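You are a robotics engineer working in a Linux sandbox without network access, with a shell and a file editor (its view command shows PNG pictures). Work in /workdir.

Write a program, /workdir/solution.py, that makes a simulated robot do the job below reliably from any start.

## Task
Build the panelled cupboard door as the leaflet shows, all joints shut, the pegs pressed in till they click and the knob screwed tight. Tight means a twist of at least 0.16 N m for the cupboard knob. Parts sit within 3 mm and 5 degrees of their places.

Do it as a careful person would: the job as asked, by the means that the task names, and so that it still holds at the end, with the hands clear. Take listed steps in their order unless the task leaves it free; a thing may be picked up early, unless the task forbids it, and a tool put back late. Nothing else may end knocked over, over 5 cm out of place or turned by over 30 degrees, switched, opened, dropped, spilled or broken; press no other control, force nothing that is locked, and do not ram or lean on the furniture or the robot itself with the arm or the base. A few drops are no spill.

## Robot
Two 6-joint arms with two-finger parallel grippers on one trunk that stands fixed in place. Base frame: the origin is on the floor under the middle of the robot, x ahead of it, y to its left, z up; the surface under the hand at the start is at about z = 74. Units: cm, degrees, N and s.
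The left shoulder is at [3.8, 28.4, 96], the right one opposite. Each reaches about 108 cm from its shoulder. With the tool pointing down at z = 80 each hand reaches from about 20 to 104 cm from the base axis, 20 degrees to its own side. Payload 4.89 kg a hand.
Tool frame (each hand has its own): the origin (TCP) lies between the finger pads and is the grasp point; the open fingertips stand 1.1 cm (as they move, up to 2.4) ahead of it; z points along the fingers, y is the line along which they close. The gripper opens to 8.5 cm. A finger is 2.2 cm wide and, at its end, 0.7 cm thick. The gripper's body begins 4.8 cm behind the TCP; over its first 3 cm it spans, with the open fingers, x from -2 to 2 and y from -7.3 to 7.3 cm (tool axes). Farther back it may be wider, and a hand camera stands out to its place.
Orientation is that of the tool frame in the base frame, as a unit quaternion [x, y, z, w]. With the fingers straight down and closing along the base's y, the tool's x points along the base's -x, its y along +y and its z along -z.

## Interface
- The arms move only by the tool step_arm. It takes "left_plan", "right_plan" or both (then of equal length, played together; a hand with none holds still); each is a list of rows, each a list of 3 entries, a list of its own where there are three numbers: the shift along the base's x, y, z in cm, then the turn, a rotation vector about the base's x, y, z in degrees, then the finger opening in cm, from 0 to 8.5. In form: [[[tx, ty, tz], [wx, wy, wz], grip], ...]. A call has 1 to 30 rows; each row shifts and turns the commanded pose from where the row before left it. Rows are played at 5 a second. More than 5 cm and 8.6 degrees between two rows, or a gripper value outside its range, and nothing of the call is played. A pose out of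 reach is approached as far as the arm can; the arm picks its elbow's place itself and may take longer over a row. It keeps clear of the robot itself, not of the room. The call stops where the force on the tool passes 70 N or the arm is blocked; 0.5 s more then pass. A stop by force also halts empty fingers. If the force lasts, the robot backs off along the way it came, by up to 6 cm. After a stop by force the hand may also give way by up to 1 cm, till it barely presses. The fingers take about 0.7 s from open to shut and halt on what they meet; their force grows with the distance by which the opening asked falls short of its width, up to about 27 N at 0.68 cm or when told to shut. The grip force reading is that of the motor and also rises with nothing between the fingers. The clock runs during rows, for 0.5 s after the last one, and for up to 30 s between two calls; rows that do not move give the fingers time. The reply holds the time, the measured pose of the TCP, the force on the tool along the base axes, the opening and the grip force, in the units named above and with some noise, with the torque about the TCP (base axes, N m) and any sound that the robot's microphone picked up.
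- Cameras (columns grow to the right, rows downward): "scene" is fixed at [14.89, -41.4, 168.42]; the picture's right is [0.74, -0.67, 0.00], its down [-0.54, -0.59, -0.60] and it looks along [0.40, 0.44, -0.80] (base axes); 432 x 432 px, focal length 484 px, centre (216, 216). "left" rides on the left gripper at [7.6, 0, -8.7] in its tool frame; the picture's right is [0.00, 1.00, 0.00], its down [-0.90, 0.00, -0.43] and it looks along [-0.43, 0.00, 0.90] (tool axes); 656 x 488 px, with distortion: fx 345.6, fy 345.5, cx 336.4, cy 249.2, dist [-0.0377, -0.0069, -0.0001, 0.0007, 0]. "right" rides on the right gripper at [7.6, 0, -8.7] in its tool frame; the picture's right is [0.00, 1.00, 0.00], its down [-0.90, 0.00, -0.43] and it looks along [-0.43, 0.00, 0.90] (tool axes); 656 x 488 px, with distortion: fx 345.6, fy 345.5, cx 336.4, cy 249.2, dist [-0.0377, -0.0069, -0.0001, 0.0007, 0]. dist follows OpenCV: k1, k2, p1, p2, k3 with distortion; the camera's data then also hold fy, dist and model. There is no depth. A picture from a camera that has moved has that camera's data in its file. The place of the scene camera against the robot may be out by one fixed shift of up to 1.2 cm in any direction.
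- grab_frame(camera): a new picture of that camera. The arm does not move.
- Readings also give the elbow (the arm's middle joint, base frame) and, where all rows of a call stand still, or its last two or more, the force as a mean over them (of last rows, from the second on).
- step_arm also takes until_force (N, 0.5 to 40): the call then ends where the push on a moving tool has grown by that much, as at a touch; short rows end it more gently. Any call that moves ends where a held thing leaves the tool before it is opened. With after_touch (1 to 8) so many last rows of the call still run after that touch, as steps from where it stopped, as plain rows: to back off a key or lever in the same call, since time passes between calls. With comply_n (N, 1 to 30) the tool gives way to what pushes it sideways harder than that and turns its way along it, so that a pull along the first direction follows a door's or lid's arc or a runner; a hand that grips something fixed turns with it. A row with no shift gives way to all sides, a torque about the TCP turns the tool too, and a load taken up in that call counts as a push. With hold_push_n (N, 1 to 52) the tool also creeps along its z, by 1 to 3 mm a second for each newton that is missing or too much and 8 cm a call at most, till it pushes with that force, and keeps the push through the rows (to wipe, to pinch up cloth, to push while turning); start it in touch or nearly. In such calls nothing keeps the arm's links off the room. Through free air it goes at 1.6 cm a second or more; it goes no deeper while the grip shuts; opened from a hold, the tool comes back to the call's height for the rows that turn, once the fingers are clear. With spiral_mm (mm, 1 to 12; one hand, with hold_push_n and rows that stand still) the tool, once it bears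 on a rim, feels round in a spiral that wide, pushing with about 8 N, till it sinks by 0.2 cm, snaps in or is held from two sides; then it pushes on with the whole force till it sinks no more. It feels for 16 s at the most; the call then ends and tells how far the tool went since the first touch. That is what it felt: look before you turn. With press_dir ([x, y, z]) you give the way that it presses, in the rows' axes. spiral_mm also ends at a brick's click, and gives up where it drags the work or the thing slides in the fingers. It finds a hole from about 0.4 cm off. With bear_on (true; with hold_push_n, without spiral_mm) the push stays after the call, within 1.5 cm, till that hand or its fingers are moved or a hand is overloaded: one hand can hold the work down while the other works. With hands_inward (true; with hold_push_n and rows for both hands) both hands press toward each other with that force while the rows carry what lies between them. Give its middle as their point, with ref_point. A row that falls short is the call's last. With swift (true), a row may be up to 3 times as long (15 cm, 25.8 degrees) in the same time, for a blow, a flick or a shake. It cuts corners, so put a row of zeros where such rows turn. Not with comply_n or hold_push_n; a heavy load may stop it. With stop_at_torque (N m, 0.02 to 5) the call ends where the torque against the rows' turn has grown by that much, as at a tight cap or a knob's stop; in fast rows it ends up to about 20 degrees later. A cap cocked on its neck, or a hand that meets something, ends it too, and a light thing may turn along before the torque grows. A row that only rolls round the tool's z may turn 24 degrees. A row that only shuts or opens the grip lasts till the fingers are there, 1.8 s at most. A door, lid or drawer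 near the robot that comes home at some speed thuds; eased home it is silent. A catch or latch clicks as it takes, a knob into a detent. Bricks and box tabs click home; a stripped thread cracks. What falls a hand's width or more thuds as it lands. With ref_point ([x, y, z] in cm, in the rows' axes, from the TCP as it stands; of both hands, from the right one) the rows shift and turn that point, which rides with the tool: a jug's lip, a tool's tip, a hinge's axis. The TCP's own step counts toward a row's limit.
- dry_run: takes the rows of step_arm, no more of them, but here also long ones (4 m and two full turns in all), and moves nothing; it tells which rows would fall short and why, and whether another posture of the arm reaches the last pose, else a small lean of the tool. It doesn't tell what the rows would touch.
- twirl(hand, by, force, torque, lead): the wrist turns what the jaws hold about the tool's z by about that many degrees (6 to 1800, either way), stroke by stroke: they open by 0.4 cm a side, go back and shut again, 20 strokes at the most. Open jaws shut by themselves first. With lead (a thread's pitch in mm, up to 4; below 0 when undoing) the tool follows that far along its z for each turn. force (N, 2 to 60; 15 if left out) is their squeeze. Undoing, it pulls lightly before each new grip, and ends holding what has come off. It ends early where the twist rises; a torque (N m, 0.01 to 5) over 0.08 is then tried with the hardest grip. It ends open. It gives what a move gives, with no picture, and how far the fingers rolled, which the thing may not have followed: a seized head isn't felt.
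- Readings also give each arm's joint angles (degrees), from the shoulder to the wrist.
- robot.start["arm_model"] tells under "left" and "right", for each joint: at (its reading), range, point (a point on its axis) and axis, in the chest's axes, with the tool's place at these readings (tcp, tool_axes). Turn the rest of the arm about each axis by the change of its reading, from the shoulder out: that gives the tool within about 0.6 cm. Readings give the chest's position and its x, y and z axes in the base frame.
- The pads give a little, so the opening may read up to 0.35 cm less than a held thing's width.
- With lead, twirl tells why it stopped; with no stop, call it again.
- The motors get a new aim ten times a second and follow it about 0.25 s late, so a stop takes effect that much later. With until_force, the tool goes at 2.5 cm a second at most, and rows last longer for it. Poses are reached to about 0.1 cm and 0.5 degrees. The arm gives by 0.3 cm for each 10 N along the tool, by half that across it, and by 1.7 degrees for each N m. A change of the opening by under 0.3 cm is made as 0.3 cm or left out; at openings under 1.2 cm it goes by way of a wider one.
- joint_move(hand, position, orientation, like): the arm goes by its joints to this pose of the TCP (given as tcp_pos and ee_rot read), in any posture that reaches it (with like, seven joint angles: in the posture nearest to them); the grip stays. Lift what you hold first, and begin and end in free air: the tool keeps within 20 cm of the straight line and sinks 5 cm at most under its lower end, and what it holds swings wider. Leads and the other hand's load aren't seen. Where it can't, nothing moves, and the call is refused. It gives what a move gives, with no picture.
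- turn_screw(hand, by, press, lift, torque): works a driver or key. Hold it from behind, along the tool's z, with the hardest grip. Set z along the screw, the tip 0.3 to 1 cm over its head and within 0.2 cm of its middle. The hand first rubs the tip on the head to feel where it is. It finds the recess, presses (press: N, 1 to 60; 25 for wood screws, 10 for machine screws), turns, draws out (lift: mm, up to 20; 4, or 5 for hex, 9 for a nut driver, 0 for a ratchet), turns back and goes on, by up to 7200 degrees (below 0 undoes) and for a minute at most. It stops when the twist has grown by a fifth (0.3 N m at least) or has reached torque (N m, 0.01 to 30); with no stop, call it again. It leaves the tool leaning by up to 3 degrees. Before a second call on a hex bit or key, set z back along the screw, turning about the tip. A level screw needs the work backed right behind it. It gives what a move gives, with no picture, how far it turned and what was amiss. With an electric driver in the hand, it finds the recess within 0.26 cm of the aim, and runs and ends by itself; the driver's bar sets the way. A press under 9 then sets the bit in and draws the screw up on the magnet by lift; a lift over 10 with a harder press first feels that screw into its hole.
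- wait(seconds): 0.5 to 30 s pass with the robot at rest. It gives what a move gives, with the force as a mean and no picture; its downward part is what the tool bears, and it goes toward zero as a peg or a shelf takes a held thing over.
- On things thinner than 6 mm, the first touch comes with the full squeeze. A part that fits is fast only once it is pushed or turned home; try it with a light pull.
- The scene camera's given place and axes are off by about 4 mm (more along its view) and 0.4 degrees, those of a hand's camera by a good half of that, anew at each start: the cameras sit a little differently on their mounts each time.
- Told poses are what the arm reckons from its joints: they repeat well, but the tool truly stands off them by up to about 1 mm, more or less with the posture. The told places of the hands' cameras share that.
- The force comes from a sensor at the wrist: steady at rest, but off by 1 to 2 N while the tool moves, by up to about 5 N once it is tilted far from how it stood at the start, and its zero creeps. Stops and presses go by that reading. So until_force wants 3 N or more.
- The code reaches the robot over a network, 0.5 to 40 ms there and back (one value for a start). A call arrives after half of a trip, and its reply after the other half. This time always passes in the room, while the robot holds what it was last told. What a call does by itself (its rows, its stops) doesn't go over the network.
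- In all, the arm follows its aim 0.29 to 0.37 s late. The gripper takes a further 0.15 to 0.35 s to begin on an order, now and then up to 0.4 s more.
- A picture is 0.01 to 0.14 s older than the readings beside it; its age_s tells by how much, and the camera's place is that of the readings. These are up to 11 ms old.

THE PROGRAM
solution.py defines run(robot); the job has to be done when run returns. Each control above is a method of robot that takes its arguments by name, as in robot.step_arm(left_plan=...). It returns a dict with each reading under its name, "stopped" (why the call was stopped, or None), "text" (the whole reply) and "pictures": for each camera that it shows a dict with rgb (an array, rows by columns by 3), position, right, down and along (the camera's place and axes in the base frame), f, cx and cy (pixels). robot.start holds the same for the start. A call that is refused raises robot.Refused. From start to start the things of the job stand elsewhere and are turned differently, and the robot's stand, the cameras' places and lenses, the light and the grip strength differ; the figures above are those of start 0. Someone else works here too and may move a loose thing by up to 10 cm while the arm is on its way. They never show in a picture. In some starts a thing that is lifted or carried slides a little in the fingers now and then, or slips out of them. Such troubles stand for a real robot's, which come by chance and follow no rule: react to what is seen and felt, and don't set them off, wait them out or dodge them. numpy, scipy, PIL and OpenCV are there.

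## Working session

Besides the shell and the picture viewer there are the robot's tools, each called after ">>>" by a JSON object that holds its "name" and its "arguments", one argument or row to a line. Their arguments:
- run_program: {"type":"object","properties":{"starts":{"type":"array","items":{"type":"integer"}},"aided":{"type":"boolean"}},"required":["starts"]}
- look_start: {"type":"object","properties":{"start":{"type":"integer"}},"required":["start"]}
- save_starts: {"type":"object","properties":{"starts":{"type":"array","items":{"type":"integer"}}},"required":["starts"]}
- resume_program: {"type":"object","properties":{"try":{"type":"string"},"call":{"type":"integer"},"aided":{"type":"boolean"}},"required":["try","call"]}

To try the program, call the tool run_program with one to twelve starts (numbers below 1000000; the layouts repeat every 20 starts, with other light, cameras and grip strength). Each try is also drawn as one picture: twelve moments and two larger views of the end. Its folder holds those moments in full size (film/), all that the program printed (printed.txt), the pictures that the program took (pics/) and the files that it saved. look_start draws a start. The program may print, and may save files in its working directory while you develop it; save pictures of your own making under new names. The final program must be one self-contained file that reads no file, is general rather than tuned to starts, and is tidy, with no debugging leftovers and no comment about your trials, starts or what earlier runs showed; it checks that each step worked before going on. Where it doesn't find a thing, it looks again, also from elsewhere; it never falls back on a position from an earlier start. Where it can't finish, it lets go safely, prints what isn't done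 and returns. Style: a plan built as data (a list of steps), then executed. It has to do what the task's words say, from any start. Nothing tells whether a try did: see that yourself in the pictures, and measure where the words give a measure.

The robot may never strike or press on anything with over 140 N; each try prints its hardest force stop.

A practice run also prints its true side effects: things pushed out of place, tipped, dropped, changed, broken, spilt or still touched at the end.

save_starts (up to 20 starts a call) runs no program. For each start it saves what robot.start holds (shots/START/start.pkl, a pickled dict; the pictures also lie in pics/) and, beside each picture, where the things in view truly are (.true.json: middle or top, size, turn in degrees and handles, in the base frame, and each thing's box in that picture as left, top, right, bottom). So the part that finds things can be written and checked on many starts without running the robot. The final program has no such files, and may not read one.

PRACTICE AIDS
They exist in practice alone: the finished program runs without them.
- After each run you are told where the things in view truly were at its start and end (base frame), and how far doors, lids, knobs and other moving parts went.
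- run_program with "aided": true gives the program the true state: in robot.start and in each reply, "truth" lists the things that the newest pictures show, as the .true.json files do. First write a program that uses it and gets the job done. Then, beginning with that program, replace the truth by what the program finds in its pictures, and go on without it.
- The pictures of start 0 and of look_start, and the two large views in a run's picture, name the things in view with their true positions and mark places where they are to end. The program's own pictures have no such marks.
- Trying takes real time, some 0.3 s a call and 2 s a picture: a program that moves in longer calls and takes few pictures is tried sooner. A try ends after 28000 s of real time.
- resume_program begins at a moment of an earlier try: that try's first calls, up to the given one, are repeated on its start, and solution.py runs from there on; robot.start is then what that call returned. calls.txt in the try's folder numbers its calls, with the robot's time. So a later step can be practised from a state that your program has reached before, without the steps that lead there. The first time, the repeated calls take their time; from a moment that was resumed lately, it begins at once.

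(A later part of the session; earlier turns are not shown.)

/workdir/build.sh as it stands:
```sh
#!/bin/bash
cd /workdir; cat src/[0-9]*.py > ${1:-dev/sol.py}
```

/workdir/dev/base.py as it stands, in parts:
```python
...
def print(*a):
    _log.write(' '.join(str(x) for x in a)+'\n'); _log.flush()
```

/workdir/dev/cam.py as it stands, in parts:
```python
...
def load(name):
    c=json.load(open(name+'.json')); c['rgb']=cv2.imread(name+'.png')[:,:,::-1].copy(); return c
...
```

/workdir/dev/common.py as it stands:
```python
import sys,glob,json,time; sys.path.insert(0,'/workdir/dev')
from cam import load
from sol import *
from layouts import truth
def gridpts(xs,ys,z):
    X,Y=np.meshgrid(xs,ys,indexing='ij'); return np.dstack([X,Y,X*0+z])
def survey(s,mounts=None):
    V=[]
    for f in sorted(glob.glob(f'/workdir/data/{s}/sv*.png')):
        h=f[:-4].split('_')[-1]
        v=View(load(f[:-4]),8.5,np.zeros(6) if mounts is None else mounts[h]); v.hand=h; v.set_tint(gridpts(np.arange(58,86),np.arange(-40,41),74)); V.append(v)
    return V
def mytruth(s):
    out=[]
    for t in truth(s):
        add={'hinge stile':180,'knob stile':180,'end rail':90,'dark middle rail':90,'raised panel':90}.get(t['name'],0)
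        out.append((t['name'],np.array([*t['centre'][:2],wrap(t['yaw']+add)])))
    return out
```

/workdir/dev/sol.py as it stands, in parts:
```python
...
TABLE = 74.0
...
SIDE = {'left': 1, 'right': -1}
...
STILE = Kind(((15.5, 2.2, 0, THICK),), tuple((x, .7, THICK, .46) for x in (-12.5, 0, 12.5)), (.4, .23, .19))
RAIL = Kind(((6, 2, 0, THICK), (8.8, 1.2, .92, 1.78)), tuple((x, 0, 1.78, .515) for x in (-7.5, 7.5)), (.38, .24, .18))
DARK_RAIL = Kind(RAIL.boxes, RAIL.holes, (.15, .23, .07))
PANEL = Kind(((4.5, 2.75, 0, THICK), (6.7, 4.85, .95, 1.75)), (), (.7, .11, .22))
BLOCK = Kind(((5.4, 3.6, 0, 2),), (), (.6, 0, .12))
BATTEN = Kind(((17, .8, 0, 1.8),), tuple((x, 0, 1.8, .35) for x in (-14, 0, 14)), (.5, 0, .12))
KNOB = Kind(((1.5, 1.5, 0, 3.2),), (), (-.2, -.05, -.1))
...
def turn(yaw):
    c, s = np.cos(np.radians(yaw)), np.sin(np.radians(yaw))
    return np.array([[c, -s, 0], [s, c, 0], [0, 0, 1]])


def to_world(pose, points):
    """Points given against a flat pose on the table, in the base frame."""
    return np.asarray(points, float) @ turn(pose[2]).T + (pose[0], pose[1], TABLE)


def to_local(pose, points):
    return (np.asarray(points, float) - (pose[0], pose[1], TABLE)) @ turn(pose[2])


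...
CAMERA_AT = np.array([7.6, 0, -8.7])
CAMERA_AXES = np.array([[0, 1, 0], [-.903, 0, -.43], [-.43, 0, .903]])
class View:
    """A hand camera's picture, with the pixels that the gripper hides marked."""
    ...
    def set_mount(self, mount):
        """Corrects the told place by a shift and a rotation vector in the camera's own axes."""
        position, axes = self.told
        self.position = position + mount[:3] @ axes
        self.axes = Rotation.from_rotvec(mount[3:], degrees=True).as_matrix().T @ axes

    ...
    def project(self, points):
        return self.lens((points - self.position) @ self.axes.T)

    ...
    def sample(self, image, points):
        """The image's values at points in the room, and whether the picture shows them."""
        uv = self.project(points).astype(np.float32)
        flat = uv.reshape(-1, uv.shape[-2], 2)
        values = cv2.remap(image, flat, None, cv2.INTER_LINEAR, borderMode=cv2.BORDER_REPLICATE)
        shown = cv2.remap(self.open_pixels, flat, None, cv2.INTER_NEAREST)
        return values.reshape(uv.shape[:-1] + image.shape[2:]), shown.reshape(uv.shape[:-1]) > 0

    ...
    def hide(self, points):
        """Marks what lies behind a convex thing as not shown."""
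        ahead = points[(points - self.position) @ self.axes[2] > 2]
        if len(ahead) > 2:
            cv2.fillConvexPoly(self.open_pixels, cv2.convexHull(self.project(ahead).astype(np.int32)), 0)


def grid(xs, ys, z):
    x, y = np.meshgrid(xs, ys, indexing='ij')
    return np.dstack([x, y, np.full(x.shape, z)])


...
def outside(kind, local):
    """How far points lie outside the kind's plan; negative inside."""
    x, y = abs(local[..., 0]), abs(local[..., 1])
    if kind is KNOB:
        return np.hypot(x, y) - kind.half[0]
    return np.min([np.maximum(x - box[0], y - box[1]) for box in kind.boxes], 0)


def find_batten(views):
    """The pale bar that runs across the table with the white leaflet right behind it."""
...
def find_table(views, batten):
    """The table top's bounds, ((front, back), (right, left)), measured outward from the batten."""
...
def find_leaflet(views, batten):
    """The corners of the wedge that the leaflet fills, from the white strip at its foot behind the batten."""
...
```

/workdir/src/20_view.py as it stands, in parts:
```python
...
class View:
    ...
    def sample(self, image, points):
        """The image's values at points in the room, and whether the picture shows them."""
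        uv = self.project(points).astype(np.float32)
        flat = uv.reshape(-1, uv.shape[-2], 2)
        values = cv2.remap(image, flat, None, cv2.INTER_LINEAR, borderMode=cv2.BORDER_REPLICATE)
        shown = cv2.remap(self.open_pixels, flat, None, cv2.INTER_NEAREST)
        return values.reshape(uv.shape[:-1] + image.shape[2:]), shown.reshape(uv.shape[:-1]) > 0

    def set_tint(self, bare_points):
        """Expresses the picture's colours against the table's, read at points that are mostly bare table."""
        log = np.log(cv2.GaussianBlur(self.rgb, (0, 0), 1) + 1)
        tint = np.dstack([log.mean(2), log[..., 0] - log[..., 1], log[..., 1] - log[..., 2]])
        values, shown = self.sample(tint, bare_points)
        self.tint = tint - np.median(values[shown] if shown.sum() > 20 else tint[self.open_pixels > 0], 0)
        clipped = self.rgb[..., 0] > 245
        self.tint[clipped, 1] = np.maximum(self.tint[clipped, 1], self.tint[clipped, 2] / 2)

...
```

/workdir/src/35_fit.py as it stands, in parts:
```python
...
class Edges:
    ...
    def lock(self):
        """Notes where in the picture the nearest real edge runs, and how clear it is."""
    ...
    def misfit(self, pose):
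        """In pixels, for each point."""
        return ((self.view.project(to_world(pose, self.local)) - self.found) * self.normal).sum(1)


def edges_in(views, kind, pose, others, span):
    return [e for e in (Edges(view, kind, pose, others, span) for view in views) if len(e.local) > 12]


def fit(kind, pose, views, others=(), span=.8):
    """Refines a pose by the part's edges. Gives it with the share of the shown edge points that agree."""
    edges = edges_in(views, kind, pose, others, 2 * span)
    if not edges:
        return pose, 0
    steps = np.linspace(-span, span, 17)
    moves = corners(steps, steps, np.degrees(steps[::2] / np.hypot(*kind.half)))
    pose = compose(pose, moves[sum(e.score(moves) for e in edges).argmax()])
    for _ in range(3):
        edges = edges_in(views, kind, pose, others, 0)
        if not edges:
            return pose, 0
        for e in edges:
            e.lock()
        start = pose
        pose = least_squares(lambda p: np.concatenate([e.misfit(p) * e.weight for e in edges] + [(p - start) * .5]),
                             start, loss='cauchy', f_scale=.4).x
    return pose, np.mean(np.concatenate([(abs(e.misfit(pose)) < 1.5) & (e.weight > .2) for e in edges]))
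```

View /workdir/view/a.png

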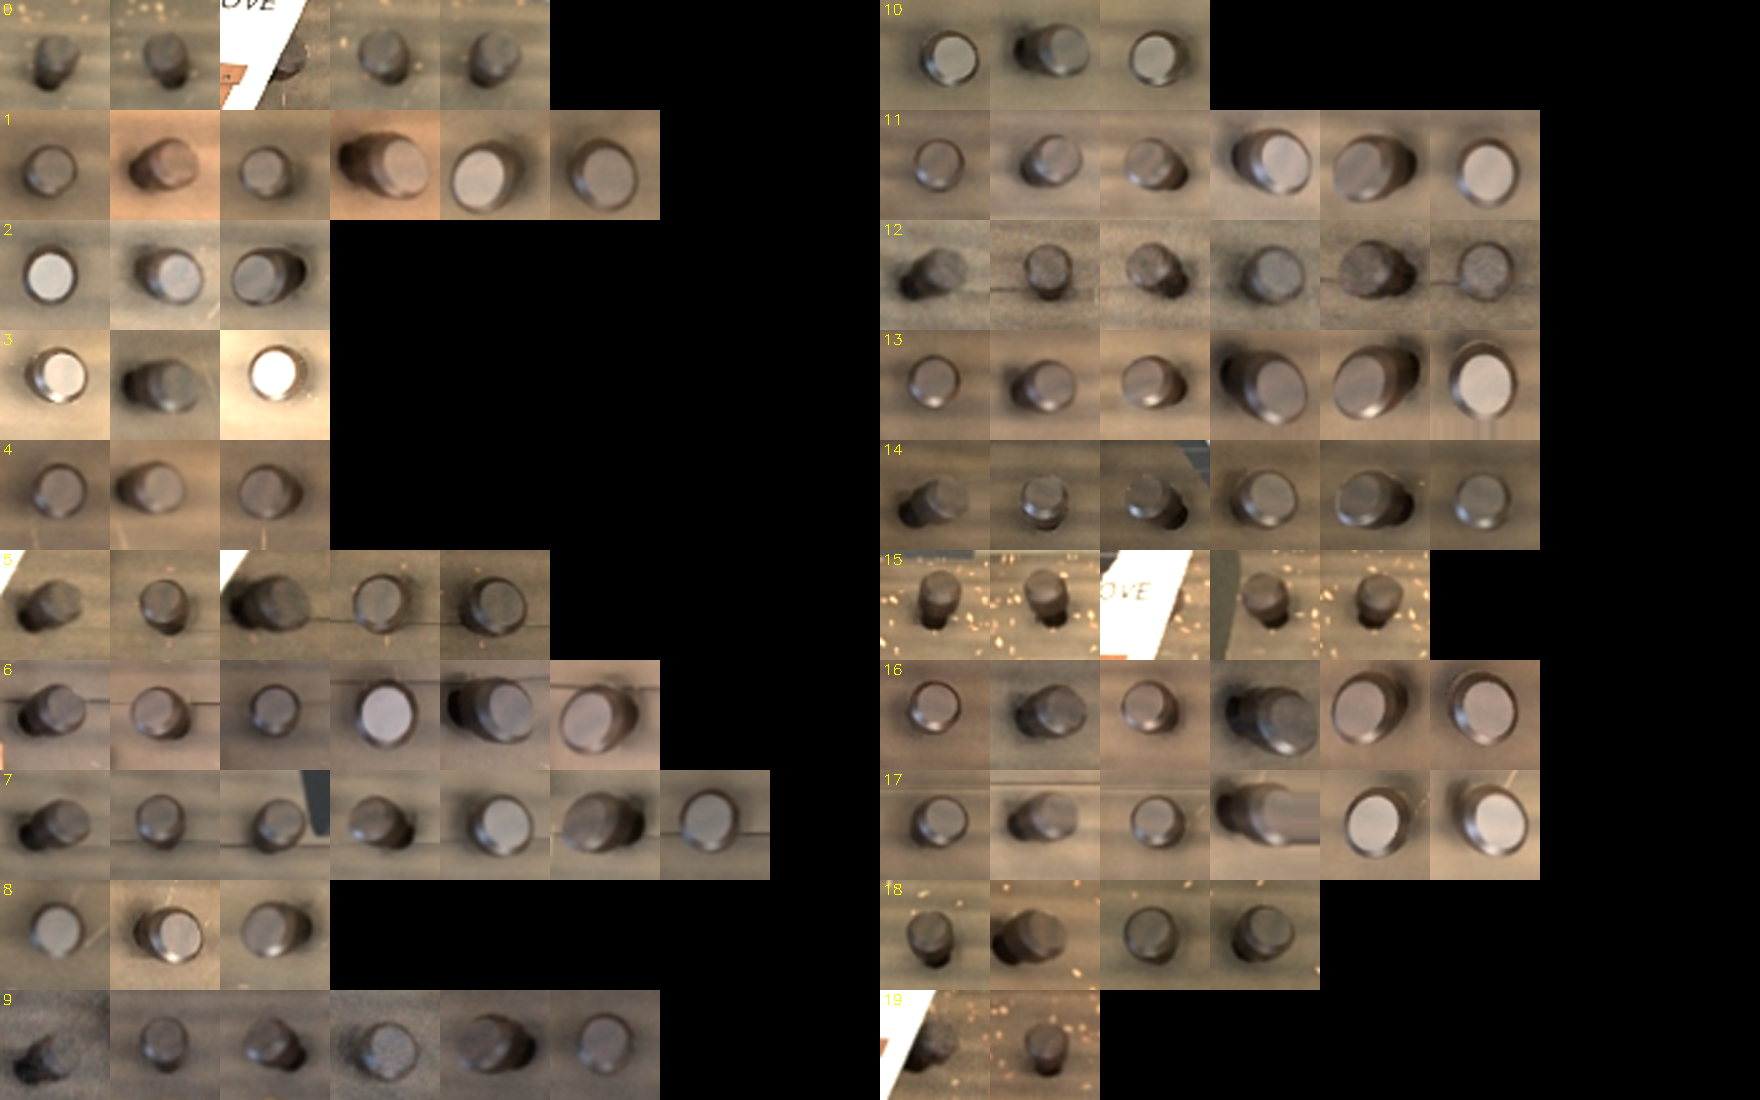

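View /workdir/view/b.png

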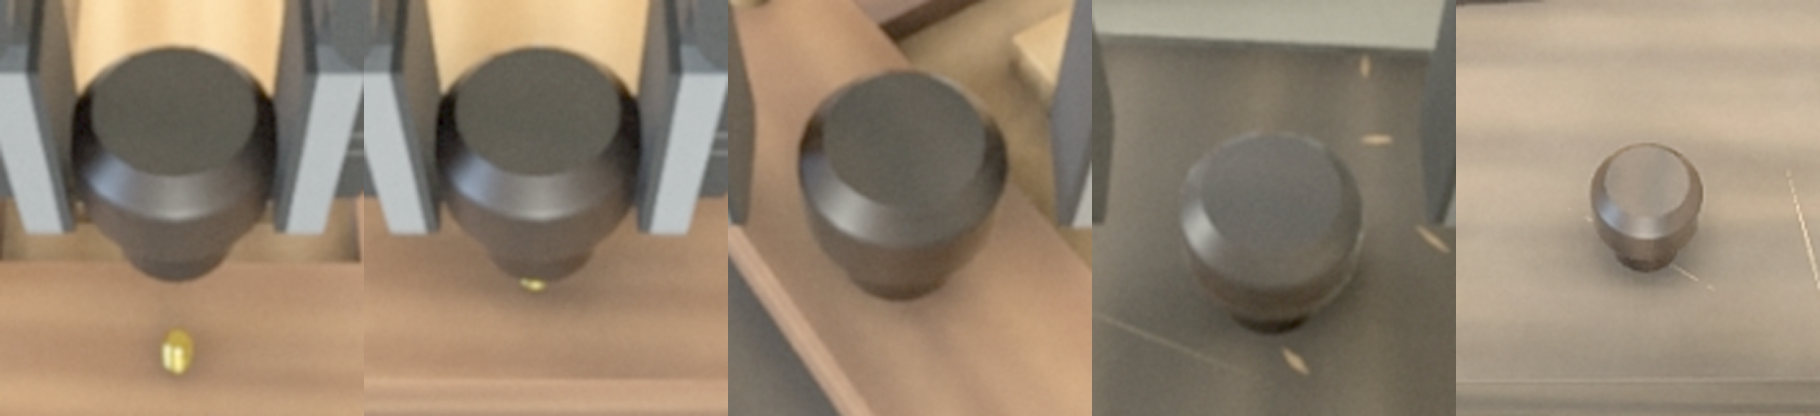

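```bash
cd /workdir && cat >> src/35_fit.py <<'E'


def calibrate(views, things):
    """Finds the camera's true mount from views of resting things, taken with the wrist turned all round.
    Gives it with the scatter that is left between the views' poses of the things."""
    mount, poses = np.zeros(6), np.array([pose for _, pose in things])

    def misfit(values):
        for view in views:
            view.set_mount(values[:6])
        errors = [e.misfit(values[6:].reshape(-1, 3)[i]) * e.weight for i, e in edges]
        return np.concatenate(errors + [values[:6] * 2, (values[6:] - poses.ravel()) * .1])

    for span in (.8, 0, 0):
        edges, scatter = [], []
        for (i, (kind, _)), view in itertools.product(enumerate(things), views):
            others = things[:i] + things[i + 1:]
            pose, share = fit(kind, poses[i], [view], others, max(span, .2))
            for e in edges_in([view], kind, pose, others, 0):
                if share > .5 and len(e.local) > 80:
                    e.lock()
                    edges.append((i, e))
                    scatter.append(np.linalg.norm((pose - poses[i])[:2]))
        if len({id(e.view) for _, e in edges}) < len(views) - 1:
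            return mount, 9
        values = least_squares(misfit, np.append(mount, poses), loss='cauchy', f_scale=.7).x
        misfit(values)
        mount, poses = values[:6], values[6:].reshape(-1, 3)
    return mount, np.median(scatter)


KNOB_PROFILE = np.array([(1.15, 3.2), (1.5, 2.65), (1.35, 1.6), (.9, 0)])


def knob_scores(views, places):
    """For each place, how well a standing knob's dark rim shows against the table all round."""
    ways = np.array([turn(angle)[:, 0] for angle in range(0, 360, 30)])
    total, count = np.zeros(len(places)), np.zeros(len(places))
    for view in views:
        seen = np.flatnonzero(view.sample(view.red, places[:, None] + (0, 0, 2.6))[1][:, 0])
        light = np.minimum(view.tint[..., 0], .5)
        for chunk in np.array_split(seen, len(seen) // 9000 + 1) if len(seen) else ():
            rays = places[chunk] - view.position
            slope = rays @ ways.T / (-rays[:, 2:] - 2.6)
            radius, height = KNOB_PROFILE[(KNOB_PROFILE[:, 0] + slope[..., None] * KNOB_PROFILE[:, 1]).argmax(-1)].T
            rim = places[chunk, None] + ways * radius.T[..., None] + height.T[..., None] * (0, 0, 1)
            (inner, _), (outer, shown) = (view.sample(light, rim + ways * step) for step in (-.15, .3))
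            total[chunk] += (np.tanh((outer - inner) / .15) * shown).mean(1)
            count[chunk] += shown.mean(1)
    return total / (count + .3)


def find_knob(views, bounds, things):
    """The best place for the knob within bounds and clear of the things, and its score up to 1."""
    for cell in (.25, .05):
        places = grid(np.arange(*bounds[0], cell), np.arange(*bounds[1], cell), TABLE).reshape(-1, 3)
        for kind, pose in things:
            places = places[outside(kind, to_local(pose, places)) > 1]
        if not len(places):
            return 0, None
        scores = knob_scores(views, places)
        best = places[scores.argmax(), :2]
        bounds = best[:, None] + (-.4, .4)
    return scores.max(), np.append(best, 0)
E
./build.sh; cat > dev/t_cal.py <<'E'
from common import *
import pickle
KS={'hinge stile':STILE,'knob stile':STILE,'end rail':RAIL,'dark middle rail':DARK_RAIL,'raised panel':PANEL,'joint peg block':BLOCK}
np.set_printoptions(suppress=True,linewidth=200)
for s in map(int,sys.argv[1:]):
    T=[(KS[n],p) for n,p in mytruth(s) if n in KS]; M={}
    for h in SIDE:
        t0=time.time(); line=f'{s} {h[0]}'
        for sel,many in ((range(8),1),(range(8),0),((0,1,6,7),1),((2,3,4,5),1)):
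            V=[View(load(f'/workdir/data/{s}/cal{k}_{h}'),8.5,np.zeros(6)) for k in sel]
            c=np.mean([v.position for v in V],0)[:2]
            near=sorted(T,key=lambda t:np.hypot(*(t[1][:2]-c)))
            near=[t for t in near if np.hypot(*(t[1][:2]-c))<22] if many else near[:1]
            m,sc=calibrate(V,near); M.setdefault(h,m)
            tcp=(np.array([0,0,4])-CAMERA_AT)@CAMERA_AXES.T; ray=Rotation.from_rotvec(m[3:],degrees=True).apply(tcp)+m[:3]; ray=ray@CAMERA_AXES; hit=ray[:2]+(CAMERA_AT[:2]+(ray[2]-12.7)*np.array([.6,0]))
            line+=(f' n{len(near)} {m.round(2)}' if len(line)<6 else '')+f' | {sc:.3f} {hit.round(2)}'
        print(line,round(time.time()-t0),flush=True)
    pickle.dump(M,open(f'/workdir/data/mount{s}.pkl','wb'))
E
export OMP_NUM_THREADS=1; python3 dev/t_cal.py $(seq 0 9) > /tmp/a & python3 dev/t_cal.py $(seq 10 19) > /tmp/b; wait; cat /tmp/a /tmp/b
```

```text
0 l n3 [ 0.15  0.36 -0.27  0.03  0.11  0.19] | 0.016 [-0.44  0.17] | 0.016 [-0.44  0.17] | 0.015 [-0.46  0.18] | 0.014 [-0.44  0.18] 6
0 r n2 [0. 0. 0. 0. 0. 0.] | 9.000 [0. 0.] | 9.000 [0. 0.] | 0.028 [-0.33 -0.02] | 9.000 [0. 0.] 2
1 l n4 [-0.12  0.09 -0.22 -0.07  0.12  0.01] | 0.019 [-0.15 -0.09] | 0.019 [-0.13 -0.09] | 0.017 [-0.17 -0.08] | 0.014 [-0.13 -0.09] 8
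1 r n1 [-0.31  0.34 -0.15 -0.05 -0.06  0.02] | 0.016 [-0.43 -0.33] | 0.016 [-0.43 -0.33] | 0.018 [-0.47 -0.26] | 0.014 [-0.43 -0.31] 3
2 l n2 [-0.1  -0.02 -0.4  -0.18  0.28  0.15] | 0.024 [-0.08 -0.03] | 0.015 [-0.08 -0.03] | 0.018 [-0.08 -0.03] | 0.017 [-0.08 -0.03] 4
2 r n3 [0. 0. 0. 0. 0. 0.] | 9.000 [0. 0.] | 9.000 [0. 0.] | 0.018 [ 0.01 -0.28] | 9.000 [0. 0.] 2
3 l n3 [ 0.   -0.02 -0.07 -0.13 -0.1  -0.01] | 0.023 [-0.02 -0.02] | 0.020 [-0.02 -0.04] | 0.022 [-0.02 -0.01] | 0.010 [-0.02 -0.03] 6
3 r n2 [ 0.36 -0.25 -0.22  0.27 -0.11 -0.24] | 0.017 [0.34 0.34] | 0.017 [0.34 0.33] | 0.008 [0.31 0.39] | 0.014 [0.34 0.34] 4
4 l n3 [0. 0. 0. 0. 0. 0.] | 9.000 [0. 0.] | 9.000 [0. 0.] | 0.021 [-0.09 -0.24] | 9.000 [0. 0.] 3
4 r n2 [-0.01 -0.11  0.45  0.15 -0.09  0.14] | 0.020 [ 0.22 -0.03] | 0.025 [ 0.22 -0.03] | 0.027 [ 0.23 -0.03] | 0.014 [ 0.22 -0.02] 5
5 l n3 [-0.04  0.16 -0.32  0.02  0.27 -0.17] | 0.029 [-0.21  0.03] | 0.019 [-0.22  0.02] | 0.044 [-0.24  0.12] | 0.017 [-0.21  0.04] 7
5 r n2 [-0.14  0.18 -0.24 -0.01  0.15 -0.05] | 0.018 [-0.23 -0.1 ] | 0.020 [-0.23 -0.1 ] | 0.006 [-0.22 -0.09] | 0.010 [-0.23 -0.09] 4
6 l n2 [-0.04  0.02 -0.16  0.01  0.01  0.07] | 0.017 [-0.04 -0.04] | 0.011 [-0.04 -0.04] | 0.020 [-0.06 -0.05] | 0.013 [-0.05 -0.04] 5
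6 r n2 [ 0.1  -0.04  0.25  0.05 -0.08 -0.05] | 0.025 [0.08 0.08] | 0.020 [0.08 0.07] | 0.009 [0.11 0.12] | 0.007 [0.08 0.08] 4
7 l n3 [-0.02  0.32 -0.31 -0.01  0.19 -0.08] | 0.014 [-0.41  0.03] | 9.000 [0. 0.] | 0.008 [-0.4   0.04] | 0.024 [-0.37  0.06] 6
7 r n3 [-0.1   0.24 -0.24  0.38 -0.14 -0.05] | 0.033 [-0.19 -0.13] | 0.019 [-0.2  -0.13] | 0.039 [-0.14 -0.11] | 0.032 [-0.19 -0.13] 6
8 l n3 [ 0.1   0.1  -0.05 -0.09  0.01  0.25] | 0.018 [-0.15  0.1 ] | 0.018 [-0.15  0.1 ] | 0.016 [-0.16  0.1 ] | 0.020 [-0.15  0.1 ] 6
8 r n3 [ 0.04  0.04 -0.12  0.29  0.   -0.05] | 0.030 [0.03 0.04] | 0.012 [0.01 0.04] | 0.013 [0.05 0.04] | 0.037 [0.02 0.04] 6
9 l n4 [ 0.3   0.04 -0.56 -0.4  -0.18  0.06] | 0.021 [-0.23  0.26] | 0.017 [-0.23  0.26] | 0.029 [-0.28  0.23] | 0.010 [-0.24  0.26] 9
9 r n2 [-0.    0.    0.03  0.11  0.09 -0.12] | 0.024 [0.03 0.03] | 0.030 [0.03 0.03] | 0.017 [0.05 0.01] | 0.020 [0.04 0.05] 4
10 l n3 [ 0.28  0.01 -0.16  0.03 -0.02  0.36] | 0.015 [-0.02  0.26] | 0.024 [-0.01  0.26] | 0.020 [-0.02  0.27] | 0.012 [-0.02  0.26] 7
10 r n2 [ 0.2   0.01  0.38 -0.02  0.31 -0.1 ] | 0.023 [0.03 0.28] | 0.019 [0.03 0.28] | 0.016 [0.01 0.33] | 0.008 [0.03 0.29] 4
11 l n2 [-0.72  0.1  -0.26  0.21  3.02 -5.61] | 0.020 [-0.03  0.19] | 0.019 [-0.05  0.2 ] | 0.014 [-0.06  0.2 ] | 0.019 [-0.05  0.19] 5
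11 r n3 [ 0.93  0.25  0.23 -0.01 -3.29  7.56] | 0.031 [-0.19 -0.1 ] | 0.018 [-0.22 -0.08] | 0.019 [-0.2  -0.06] | 0.027 [-0.21 -0.06] 6
12 l n2 [ 0.18  0.14 -0.39 -0.08  0.16 -0.05] | 0.011 [-0.23  0.22] | 0.012 [-0.23  0.22] | 0.014 [-0.25  0.23] | 0.008 [-0.23  0.24] 4
12 r n3 [ 0.11  0.16 -0.12  0.41 -0.12  0.09] | 0.049 [-0.07  0.08] | 0.037 [-0.07  0.08] | 0.065 [0.04 0.11] | 0.031 [-0.04  0.07] 6
13 l n4 [-0.07  0.11 -0.25 -0.22  0.04 -0.17] | 0.022 [-0.23 -0.05] | 0.016 [-0.22 -0.06] | 0.022 [-0.24 -0.04] | 0.014 [-0.22 -0.06] 9
13 r n2 [ 0.04 -0.09 -0.38 -0.11 -0.   -0.17] | 0.010 [0.03 0.04] | 0.010 [0.03 0.04] | 0.011 [0.09 0.03] | 0.010 [0.04 0.04] 4
14 l n5 [-0.01  0.16 -0.21  0.04  0.06 -0.16] | 0.024 [-0.2   0.01] | 0.013 [-0.19  0.  ] | 0.020 [-0.23  0.02] | 0.016 [-0.19  0.  ] 11
14 r n2 [ 0.03  0.19 -0.28 -0.32 -0.68  1.76] | 0.023 [-0.35 -0.19] | 0.025 [-0.35 -0.18] | 0.015 [-0.39 -0.17] | 0.010 [-0.33 -0.2 ] 4
15 l n3 [ 0.33 -0.13 -0.65 -0.02  0.14  0.24] | 0.023 [0.08 0.36] | 0.018 [0.09 0.36] | 0.010 [0.03 0.37] | 0.022 [0.07 0.36] 6
15 r n3 [ 0.03 -0.02  0.12  0.16 -0.02  0.16] | 0.023 [0.09 0.02] | 0.020 [0.09 0.03] | 0.026 [0.11 0.02] | 0.011 [0.09 0.04] 6
16 l n4 [ 0.04  0.    0.68 -0.03 -0.03 -0.03] | 0.023 [0.07 0.04] | 0.011 [0.07 0.03] | 0.021 [0.02 0.06] | 0.017 [0.06 0.04] 8
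16 r n2 [-0.18 -0.28 -0.1   0.03  0.04  0.03] | 0.020 [ 0.33 -0.17] | 0.018 [ 0.32 -0.17] | 0.015 [ 0.3  -0.12] | 0.009 [ 0.32 -0.17] 4
17 l n3 [ 0.23 -0.18 -0.29  0.13 -0.1  -0.13] | 0.021 [0.22 0.21] | 0.019 [0.22 0.2 ] | 0.017 [0.21 0.25] | 0.010 [0.21 0.21] 7
17 r n2 [ 0.24 -0.09 -0.22 -0.03 -0.02  0.03] | 0.019 [0.07 0.23] | 0.019 [0.07 0.23] | 0.015 [0.06 0.29] | 0.012 [0.08 0.24] 4
18 l n3 [-1.2  -0.05 -0.14 -0.41  3.54 -7.88] | 0.017 [ 0.   -0.09] | 0.018 [ 0.01 -0.09] | 0.020 [-0.02 -0.06] | 0.012 [ 0.02 -0.07] 6
18 r n3 [-0.14  0.05 -0.37 -0.11  0.27  0.16] | 0.016 [-0.13 -0.07] | 0.011 [-0.13 -0.08] | 0.013 [-0.12 -0.06] | 0.009 [-0.13 -0.1 ] 5
19 l n2 [-0.18 -0.01 -0.43 -0.03 -0.06 -0.01] | 0.015 [-0.05 -0.19] | 0.019 [-0.04 -0.2 ] | 0.019 [-0.06 -0.2 ] | 0.011 [-0.04 -0.21] 5
19 r n2 [-0.1   0.41  0.1   0.08  0.2  -0.09] | 0.022 [-0.44 -0.05] | 0.016 [-0.44 -0.05] | 0.018 [-0.41 -0.04] | 0.024 [-0.42 -0.05] 4
```

```bash
cd /workdir && python3 - <<'E'
s=open('src/35_fit.py').read()
s=s.replace("""        return ((self.view.project(to_world(pose, self.local)) - self.found) * self.normal).sum(1)
""","""        return ((self.view.project(to_world(pose, self.local)) - self.found) * self.normal).sum(1)

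    def cost(self, pose):
        return np.arctan(self.misfit(pose) / .8) * self.weight
""")
s=s.replace("""        pose = least_squares(lambda p: np.concatenate([e.misfit(p) * e.weight for e in edges] + [(p - start) * .5]),
                             start, loss='cauchy', f_scale=.4).x
""","""        pose = least_squares(lambda p: np.concatenate([e.cost(p) for e in edges] + [(p - start) * .5]), start).x
""")
a=s.index('def calibrate'); b=s.index('KNOB_PROFILE =')
s=s[:a]+'''def calibrate(views, things):
    """The camera's true mount, from views of resting things with the wrist turned all round; None where
    the views do not agree on it."""
    mount, poses = np.zeros(6), np.array([pose for _, pose in things])

    def cost(values, soft):
        for view in views:
            view.set_mount(values[:6])
        now = values[6:].reshape(-1, 3)
        errors = [e.misfit(now[i]) * e.weight / 3 if soft else e.cost(now[i]) for i, e in edges]
        return np.concatenate(errors + [values[:6] * 3, (now - poses).ravel() * .1])

    for first in (True, False, False):
        edges, agreeing = [], set()
        for (i, (kind, _)), view in itertools.product(enumerate(things), views):
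            others = things[:i] + things[i + 1:]
            pose, share = fit(kind, poses[i], [view], others, .9 if first else .2)
            for e in edges_in([view], kind, pose, others, 0):
                if share > .45 and len(e.local) > 60:
                    e.lock()
                    edges.append((i, e))
                    if np.linalg.norm((pose - poses[i])[:2]) < .08:
                        agreeing.add(view)
        values = least_squares(cost, np.append(mount, poses), args=(first,)).x
        cost(values, first)
        mount, poses = values[:6], values[6:].reshape(-1, 3)
    return mount if len(agreeing) >= .7 * len(views) else None


'''+s[b:]
open('src/35_fit.py','w').write(s)
E
./build.sh; cat > dev/t_cal.py <<'E'
from common import *
import pickle
KS={'hinge stile':STILE,'knob stile':STILE,'end rail':RAIL,'dark middle rail':DARK_RAIL,'raised panel':PANEL,'joint peg block':BLOCK}
np.set_printoptions(suppress=True,linewidth=200)
for s in map(int,sys.argv[1:]):
    T=[(KS[n],p) for n,p in mytruth(s) if n in KS]; M={}; line=f'{s}'
    for h in SIDE:
        V=[View(load(f'/workdir/data/{s}/cal{k}_{h}'),8.5,np.zeros(6)) for k in range(8)]
        c=np.mean([v.position for v in V],0)[:2]
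        near=[t for t in T if np.hypot(*(t[1][:2]-c))<22]
        m=calibrate(V,near); M[h]=np.zeros(6) if m is None else m; line+=f' {h[0]} {None if m is None else m.round(2)}'
    pickle.dump(M,open(f'/workdir/data/mount{s}.pkl','wb'))
    V=survey(s,M); bat=find_batten(V); B=find_table(V,bat); L=find_leaflet(V,bat)
    for v in V: v.hide(L)
    F=[(k,fit(k,p,V)[0]) for k,p in T]; E=np.array([f[1]-t[1] for f,t in zip(F,T)])
    t0=time.time(); sc,p=find_knob(V,B+(1,-1),F+[(BATTEN,bat)]); tp=[p for n,p in mytruth(s) if 'cupboard' in n][0]; t1=time.time()-t0
    sc2,p2=find_knob(V,B+(1,-1),F+[(BATTEN,bat),(KNOB,tp)])
    print(line,'| err',abs(E).max(0).round(2),'| knob',round(sc,2),(p-tp)[:2].round(2),round(sc2,2),round(t1,1),flush=True)
E
export OMP_NUM_THREADS=1; python3 dev/t_cal.py $(seq 0 9) > /tmp/a & python3 dev/t_cal.py $(seq 10 19) > /tmp/b; wait; cat /tmp/a /tmp/b
```

```text
Traceback (most recent call last):
  File "/workdir/dev/t_cal.py", line 16, in <module>
    t0=time.time(); sc,p=find_knob(V,B+(1,-1),F+[(BATTEN,bat)]); tp=[p for n,p in mytruth(s) if 'cupboard' in n][0]; t1=time.time()-t0
                         ~~~~~~~~~^^^^^^^^^^^^^^^^^^^^^^^^^^^^^
  File "/workdir/dev/sol.py", line 389, in find_knob
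    scores = knob_scores(views, places)
  File "/workdir/dev/sol.py", line 368, in knob_scores
    seen = np.flatnonzero(view.sample(view.red, places[:, None] + (0, 0, 2.6))[1][:, 0])
                          ~~~~~~~~~~~^^^^^^^^^^^^^^^^^^^^^^^^^^^^^^^^^^^^^^^^^
  File "/workdir/dev/sol.py", line 136, in sample
    values = cv2.remap(image, flat, None, cv2.INTER_LINEAR, borderMode=cv2.BORDER_REPLICATE)
cv2.error: OpenCV(4.12.0) /io/opencv/modules/imgproc/src/imgwarp.cpp:1713: error: (-215:Assertion failed) dst.cols < SHRT_MAX && dst.rows < SHRT_MAX && src.cols < SHRT_MAX && src.rows < SHRT_MAX in function 'remap'

Traceback (most recent call last):
  File "/workdir/dev/t_cal.py", line 16, in <module>
    t0=time.time(); sc,p=find_knob(V,B+(1,-1),F+[(BATTEN,bat)]); tp=[p for n,p in mytruth(s) if 'cupboard' in n][0]; t1=time.time()-t0
                         ~~~~~~~~~^^^^^^^^^^^^^^^^^^^^^^^^^^^^^
  File "/workdir/dev/sol.py", line 389, in find_knob
    scores = knob_scores(views, places)
  File "/workdir/dev/sol.py", line 368, in knob_scores
    seen = np.flatnonzero(view.sample(view.red, places[:, None] + (0, 0, 2.6))[1][:, 0])
                          ~~~~~~~~~~~^^^^^^^^^^^^^^^^^^^^^^^^^^^^^^^^^^^^^^^^^
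  File "/workdir/dev/sol.py", line 136, in sample
    values = cv2.remap(image, flat, None, cv2.INTER_LINEAR, borderMode=cv2.BORDER_REPLICATE)
cv2.error: OpenCV(4.12.0) /io/opencv/modules/imgproc/src/imgwarp.cpp:1713: error: (-215:Assertion failed) dst.cols < SHRT_MAX && dst.rows < SHRT_MAX && src.cols < SHRT_MAX && src.rows < SHRT_MAX in function 'remap'
```

```bash
cd /workdir && python3 - <<'E'
s=open('src/20_view.py').read()
a=s.index("        uv = self.project(points).astype(np.float32)"); b=s.index("    def set_tint")
s=s[:a]+'''        shape, count = points.shape[:-1], points.size // 3
        uv = np.zeros((count // 512 + 1, 512, 2), np.float32)
        uv.reshape(-1, 2)[:count] = self.project(points.reshape(-1, 3))
        values = cv2.remap(image, uv, None, cv2.INTER_LINEAR, borderMode=cv2.BORDER_REPLICATE)
        shown = cv2.remap(self.open_pixels, uv, None, cv2.INTER_NEAREST).ravel()[:count] > 0
        return values.reshape(-1, *image.shape[2:])[:count].reshape(shape + image.shape[2:]), shown.reshape(shape)

'''+s[b:]
open('src/20_view.py','w').write(s)
s=open('src/35_fit.py').read()
s=s.replace("view.sample(view.red, places[:, None] + (0, 0, 2.6))[1][:, 0])","view.sample(view.red, places + (0, 0, 2.6))[1])")
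s=s.replace("if len(seen) else ():",":").replace("+ 1) :","+ 1):")
open('src/35_fit.py','w').write(s)
E
./build.sh; export OMP_NUM_THREADS=1; python3 dev/t_cal.py $(seq 0 9) > /tmp/a & python3 dev/t_cal.py $(seq 10 19) > /tmp/b; wait; cat /tmp/a /tmp/b
```

```text
0 l [ 0.14  0.36 -0.27  0.02  0.16  0.09] r [-0.1   0.19 -0.35 -0.15  0.14 -0.02] | err [0.16 0.16 0.57] | knob 0.79 [0.03 0.13] 0.44 0.7
1 l [-0.12  0.09 -0.22 -0.07  0.13  0.  ] r [-0.31  0.34 -0.15 -0.06 -0.05  0.02] | err [0.12 0.1  0.47] | knob 0.75 [-0.17  0.  ] 0.48 0.7
2 l [-0.1  -0.02 -0.39 -0.18  0.28  0.16] r None | err [0.19 0.43 0.59] | knob 0.71 [-0.02  0.2 ] 0.5 0.5
3 l [ 0.   -0.02 -0.08 -0.14 -0.1  -0.05] r [ 0.37 -0.24 -0.21  0.28 -0.15 -0.18] | err [0.11 0.12 0.33] | knob 0.76 [-0.02  0.05] 0.47 0.6
4 l [-0.2   0.01 -0.82 -0.01 -0.17 -0.09] r [-0.02 -0.11  0.45  0.16 -0.05  0.06] | err [0.11 0.18 0.49] | knob 0.61 [-0.02  0.  ] 0.51 0.5
5 l [-0.01  0.15 -0.32  0.01  0.18 -0.03] r [-0.13  0.16 -0.23 -0.05  0.11 -0.03] | err [0.07 0.08 0.62] | knob 0.83 [0.02 0.08] 0.6 0.5
6 l [-0.04  0.02 -0.16  0.01  0.01  0.04] r [ 0.09 -0.03  0.27  0.05 -0.07 -0.02] | err [0.18 0.09 0.61] | knob 0.79 [-0.02  0.05] 0.53 0.6
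7 l [-0.03  0.33 -0.31  0.    0.17  0.02] r [-0.09  0.23 -0.24  0.35 -0.16 -0.01] | err [0.08 0.15 0.62] | knob 0.79 [ 0.08 -0.1 ] 0.49 0.7
8 l [ 0.09  0.11 -0.05 -0.08  0.06  0.11] r [ 0.04  0.03 -0.13  0.27  0.01 -0.03] | err [0.16 0.06 0.4 ] | knob 0.69 [-0.02 -0.05] 0.43 0.6
9 l [ 0.29  0.04 -0.56 -0.4  -0.14 -0.02] r [-0.    0.    0.04  0.12  0.09 -0.04] | err [0.27 0.15 0.67] | knob 0.66 [-0.27  0.05] 0.44 0.6
10 l [ 0.24  0.   -0.16  0.02  0.1   0.12] r [ 0.21  0.01  0.38 -0.02  0.28 -0.03] | err [0.16 0.15 0.43] | knob 0.69 [-0.17 -0.05] 0.55 0.6
11 l [ 0.09  0.06 -0.28  0.16  0.38 -0.04] r [-0.1   0.18  0.2  -0.02  0.16  0.38] | err [0.2  0.14 0.71] | knob 0.65 [0.07 0.  ] 0.55 0.6
12 l [ 0.18  0.14 -0.39 -0.09  0.16 -0.01] r [ 0.11  0.16 -0.11  0.41 -0.08  0.01] | err [0.23 0.14 0.54] | knob 0.8 [-0.07 -0.1 ] 0.46 0.6
13 l [-0.06  0.11 -0.27 -0.24  0.02 -0.12] r [ 0.05 -0.09 -0.38 -0.11 -0.03 -0.11] | err [0.24 0.17 0.59] | knob 0.68 [0.02 0.03] 0.49 0.6
14 l [-0.01  0.17 -0.22  0.05  0.05 -0.14] r [-0.19  0.19 -0.29 -0.34  0.05  0.25] | err [0.12 0.13 0.75] | knob 0.51 [-1.47 39.65] 0.51 0.4
15 l [ 0.31 -0.14 -0.65 -0.02  0.2   0.13] r [ 0.02 -0.02  0.13  0.17  0.03  0.1 ] | err [0.1  0.11 0.65] | knob 0.86 [-0.02 -0.2 ] 0.46 0.6
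16 l [ 0.05  0.01  0.67 -0.01 -0.04 -0.  ] r [-0.17 -0.29 -0.1   0.01  0.03  0.03] | err [0.05 0.12 0.59] | knob 0.73 [-0.07  0.1 ] 0.51 0.5
17 l [ 0.24 -0.19 -0.29  0.11 -0.1  -0.11] r [ 0.23 -0.09 -0.22 -0.03  0.    0.05] | err [0.07 0.06 0.43] | knob 0.78 [-0.02  0.  ] 0.44 0.6
18 l [-0.07 -0.13 -0.17 -0.39 -0.06 -0.31] r [-0.14  0.05 -0.37 -0.11  0.26  0.15] | err [0.1  0.38 0.65] | knob 0.83 [0.03 0.33] 0.54 0.7
19 l [-0.17  0.   -0.43  0.   -0.08  0.  ] r [-0.1   0.41  0.1   0.09  0.17 -0.01] | err [0.16 0.21 0.38] | knob 0.71 [-0.13 -0.15] 0.56 0.6
```

```bash
cd /workdir && cat > dev/t_knob.py <<'E'
from common import *
import pickle,sol
KS={'hinge stile':STILE,'knob stile':STILE,'end rail':RAIL,'dark middle rail':DARK_RAIL,'raised panel':PANEL,'joint peg block':BLOCK}
def make(clip,wood,pair,warm,soft,din=.15,dout=.3):
  def ks(views, places):
    ways = np.array([turn(angle)[:, 0] for angle in range(0, 360, 30)])
    total, count = np.zeros(len(places)), np.zeros(len(places))
    for view in views:
        seen = np.flatnonzero(view.sample(view.red, places + (0, 0, 2.6))[1])
        w=view.tint[...,1]+view.tint[...,2]
        light = np.minimum(view.tint[..., 0], clip)+warm*np.clip(w,-.3,.05)
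        if wood: light=np.where((w>.12)|(view.tint[...,0]>.6),-.2,light).astype(np.float32)
        for chunk in np.array_split(seen, len(seen) // 9000 + 1):
            rays = places[chunk] - view.position
            slope = rays @ ways.T / (-rays[:, 2:] - 2.6)
            radius, height = KNOB_PROFILE[(KNOB_PROFILE[:, 0] + slope[..., None] * KNOB_PROFILE[:, 1]).argmax(-1)].T
            rim = places[chunk, None] + ways * radius.T[..., None] + height.T[..., None] * (0, 0, 1)
            (inner, _), (outer, shown) = (view.sample(light, rim + ways * step) for step in (-din, dout))
            c=np.tanh((outer - inner) / soft) * shown
            if pair: c=(c+np.minimum(c,np.roll(c,6,1)))/2
            total[chunk] += c.mean(1)
            count[chunk] += shown.mean(1)
    return total / (count + .3)
  return ks
VAR=[(.5,0,0,0,.15),(.5,1,0,0,.15),(.5,1,0,1.5,.15),(.5,1,0,1.5,.3),(.5,1,1,1.5,.3),(.5,1,0,1.5,.3,.2,.5),(.5,0,0,3,.3),(.5,1,0,3,.5,.25,.5)]
for s in map(int,sys.argv[1:]):
    T=[(KS[n],p) for n,p in mytruth(s) if n in KS]; M=pickle.load(open(f'/workdir/data/mount{s}.pkl','rb'))
    V=survey(s,M); bat=find_batten(V); B=find_table(V,bat); L=find_leaflet(V,bat)
    for v in V: v.hide(L)
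    tp=[p for n,p in mytruth(s) if 'cupboard' in n][0]; line=f'{s:2d} '
    for var in VAR:
        sol.knob_scores=make(*var)
        sc,p=find_knob(V,tp[:2,None]+(-1,1),[]); sc2,p2=find_knob(V,B+(1,-1),T+[(BATTEN,bat),(KNOB,tp)])
        line+=f'| {sc:.2f} {sc2:.2f} {np.hypot(*(p-tp)[:2]):.1f}'
    print(line,flush=True)
E
export OMP_NUM_THREADS=1; python3 dev/t_knob.py $(seq 0 9) > /tmp/a & python3 dev/t_knob.py $(seq 10 19) > /tmp/b; wait; cat /tmp/a /tmp/b
```

```text
 0 | 0.79 0.44 0.2| 0.73 0.44 0.1| 0.75 0.45 0.1| 0.55 0.32 0.1| 0.46 0.23 0.1| 0.64 0.36 0.2| 0.63 0.38 0.2| 0.48 0.32 0.2
 1 | 0.75 0.48 0.2| 0.67 0.46 0.2| 0.72 0.45 0.2| 0.51 0.31 0.2| 0.42 0.23 0.2| 0.60 0.38 0.2| 0.54 0.38 0.2| 0.45 0.29 0.2
 2 | 0.71 0.50 0.2| 0.55 0.47 0.2| 0.66 0.52 0.1| 0.48 0.32 0.2| 0.40 0.26 0.2| 0.54 0.40 0.2| 0.62 0.40 0.3| 0.44 0.30 0.4
 3 | 0.76 0.47 0.1| 0.72 0.47 0.1| 0.73 0.42 0.1| 0.55 0.29 0.2| 0.47 0.19 0.2| 0.60 0.37 0.2| 0.53 0.37 0.1| 0.49 0.29 0.3
 4 | 0.61 0.51 0.0| 0.57 0.46 0.2| 0.70 0.48 0.2| 0.49 0.34 0.2| 0.43 0.30 0.2| 0.60 0.38 0.1| 0.51 0.42 0.1| 0.47 0.31 0.1
 5 | 0.83 0.60 0.1| 0.61 0.56 0.2| 0.67 0.64 0.5| 0.52 0.45 0.5| 0.43 0.22 0.5| 0.61 0.58 0.2| 0.70 0.48 0.1| 0.56 0.49 0.8
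 6 | 0.79 0.53 0.1| 0.53 0.42 0.1| 0.61 0.47 0.1| 0.47 0.33 0.1| 0.33 0.21 0.1| 0.55 0.35 0.1| 0.72 0.47 0.1| 0.50 0.31 0.3
 7 | 0.79 0.49 0.1| 0.76 0.49 0.2| 0.83 0.43 0.2| 0.64 0.29 0.2| 0.55 0.21 0.2| 0.71 0.36 0.3| 0.70 0.46 0.1| 0.56 0.29 0.3
 8 | 0.69 0.43 0.0| 0.58 0.43 0.1| 0.70 0.40 0.1| 0.53 0.29 0.1| 0.45 0.19 0.1| 0.61 0.33 0.1| 0.67 0.39 0.1| 0.49 0.30 0.2
 9 | 0.66 0.44 0.3| 0.58 0.42 0.2| 0.67 0.47 0.3| 0.51 0.30 0.3| 0.40 0.25 0.3| 0.56 0.37 0.3| 0.56 0.36 0.3| 0.45 0.29 0.4
10 | 0.69 0.55 0.2| 0.67 0.44 0.1| 0.74 0.53 0.1| 0.54 0.35 0.1| 0.48 0.22 0.1| 0.61 0.43 0.1| 0.53 0.51 0.3| 0.49 0.37 0.3
11 | 0.65 0.55 0.0| 0.54 0.41 0.1| 0.64 0.43 0.1| 0.46 0.31 0.1| 0.34 0.21 0.1| 0.52 0.32 0.1| 0.57 0.52 0.1| 0.40 0.25 0.1
12 | 0.80 0.46 0.1| 0.61 0.45 0.3| 0.67 0.44 0.3| 0.49 0.28 0.3| 0.40 0.22 0.3| 0.60 0.37 0.3| 0.66 0.37 0.1| 0.47 0.26 0.4
13 | 0.67 0.49 0.1| 0.49 0.42 0.1| 0.60 0.44 0.1| 0.45 0.27 0.1| 0.34 0.20 0.1| 0.56 0.33 0.1| 0.64 0.49 0.2| 0.46 0.28 0.2
14 | 0.38 0.51 0.2| 0.27 0.47 0.5| 0.56 0.49 0.2| 0.40 0.31 0.2| 0.28 0.27 0.2| 0.48 0.38 0.2| 0.64 0.46 0.2| 0.50 0.32 0.4
15 | 0.86 0.46 0.2| 0.69 0.45 0.3| 0.63 0.43 0.3| 0.43 0.27 0.3| 0.34 0.22 0.3| 0.50 0.35 0.3| 0.72 0.38 0.3| 0.28 0.28 0.3
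16 | 0.73 0.51 0.1| 0.54 0.51 0.2| 0.62 0.43 0.2| 0.44 0.31 0.2| 0.30 0.20 0.4| 0.48 0.37 0.3| 0.57 0.47 0.2| 0.43 0.31 0.6
17 | 0.79 0.44 0.0| 0.67 0.45 0.0| 0.74 0.46 0.0| 0.59 0.31 0.0| 0.48 0.23 0.0| 0.63 0.35 0.1| 0.66 0.36 0.1| 0.56 0.31 0.1
18 | 0.83 0.54 0.3| 0.61 0.42 0.3| 0.64 0.47 0.3| 0.46 0.31 0.3| 0.37 0.23 0.3| 0.56 0.41 0.5| 0.70 0.52 0.4| 0.46 0.32 0.6
19 | 0.71 0.56 0.2| 0.63 0.52 0.3| 0.64 0.42 0.3| 0.43 0.26 0.3| 0.35 0.23 0.4| 0.50 0.33 0.4| 0.56 0.46 0.1| 0.36 0.27 0.4
```

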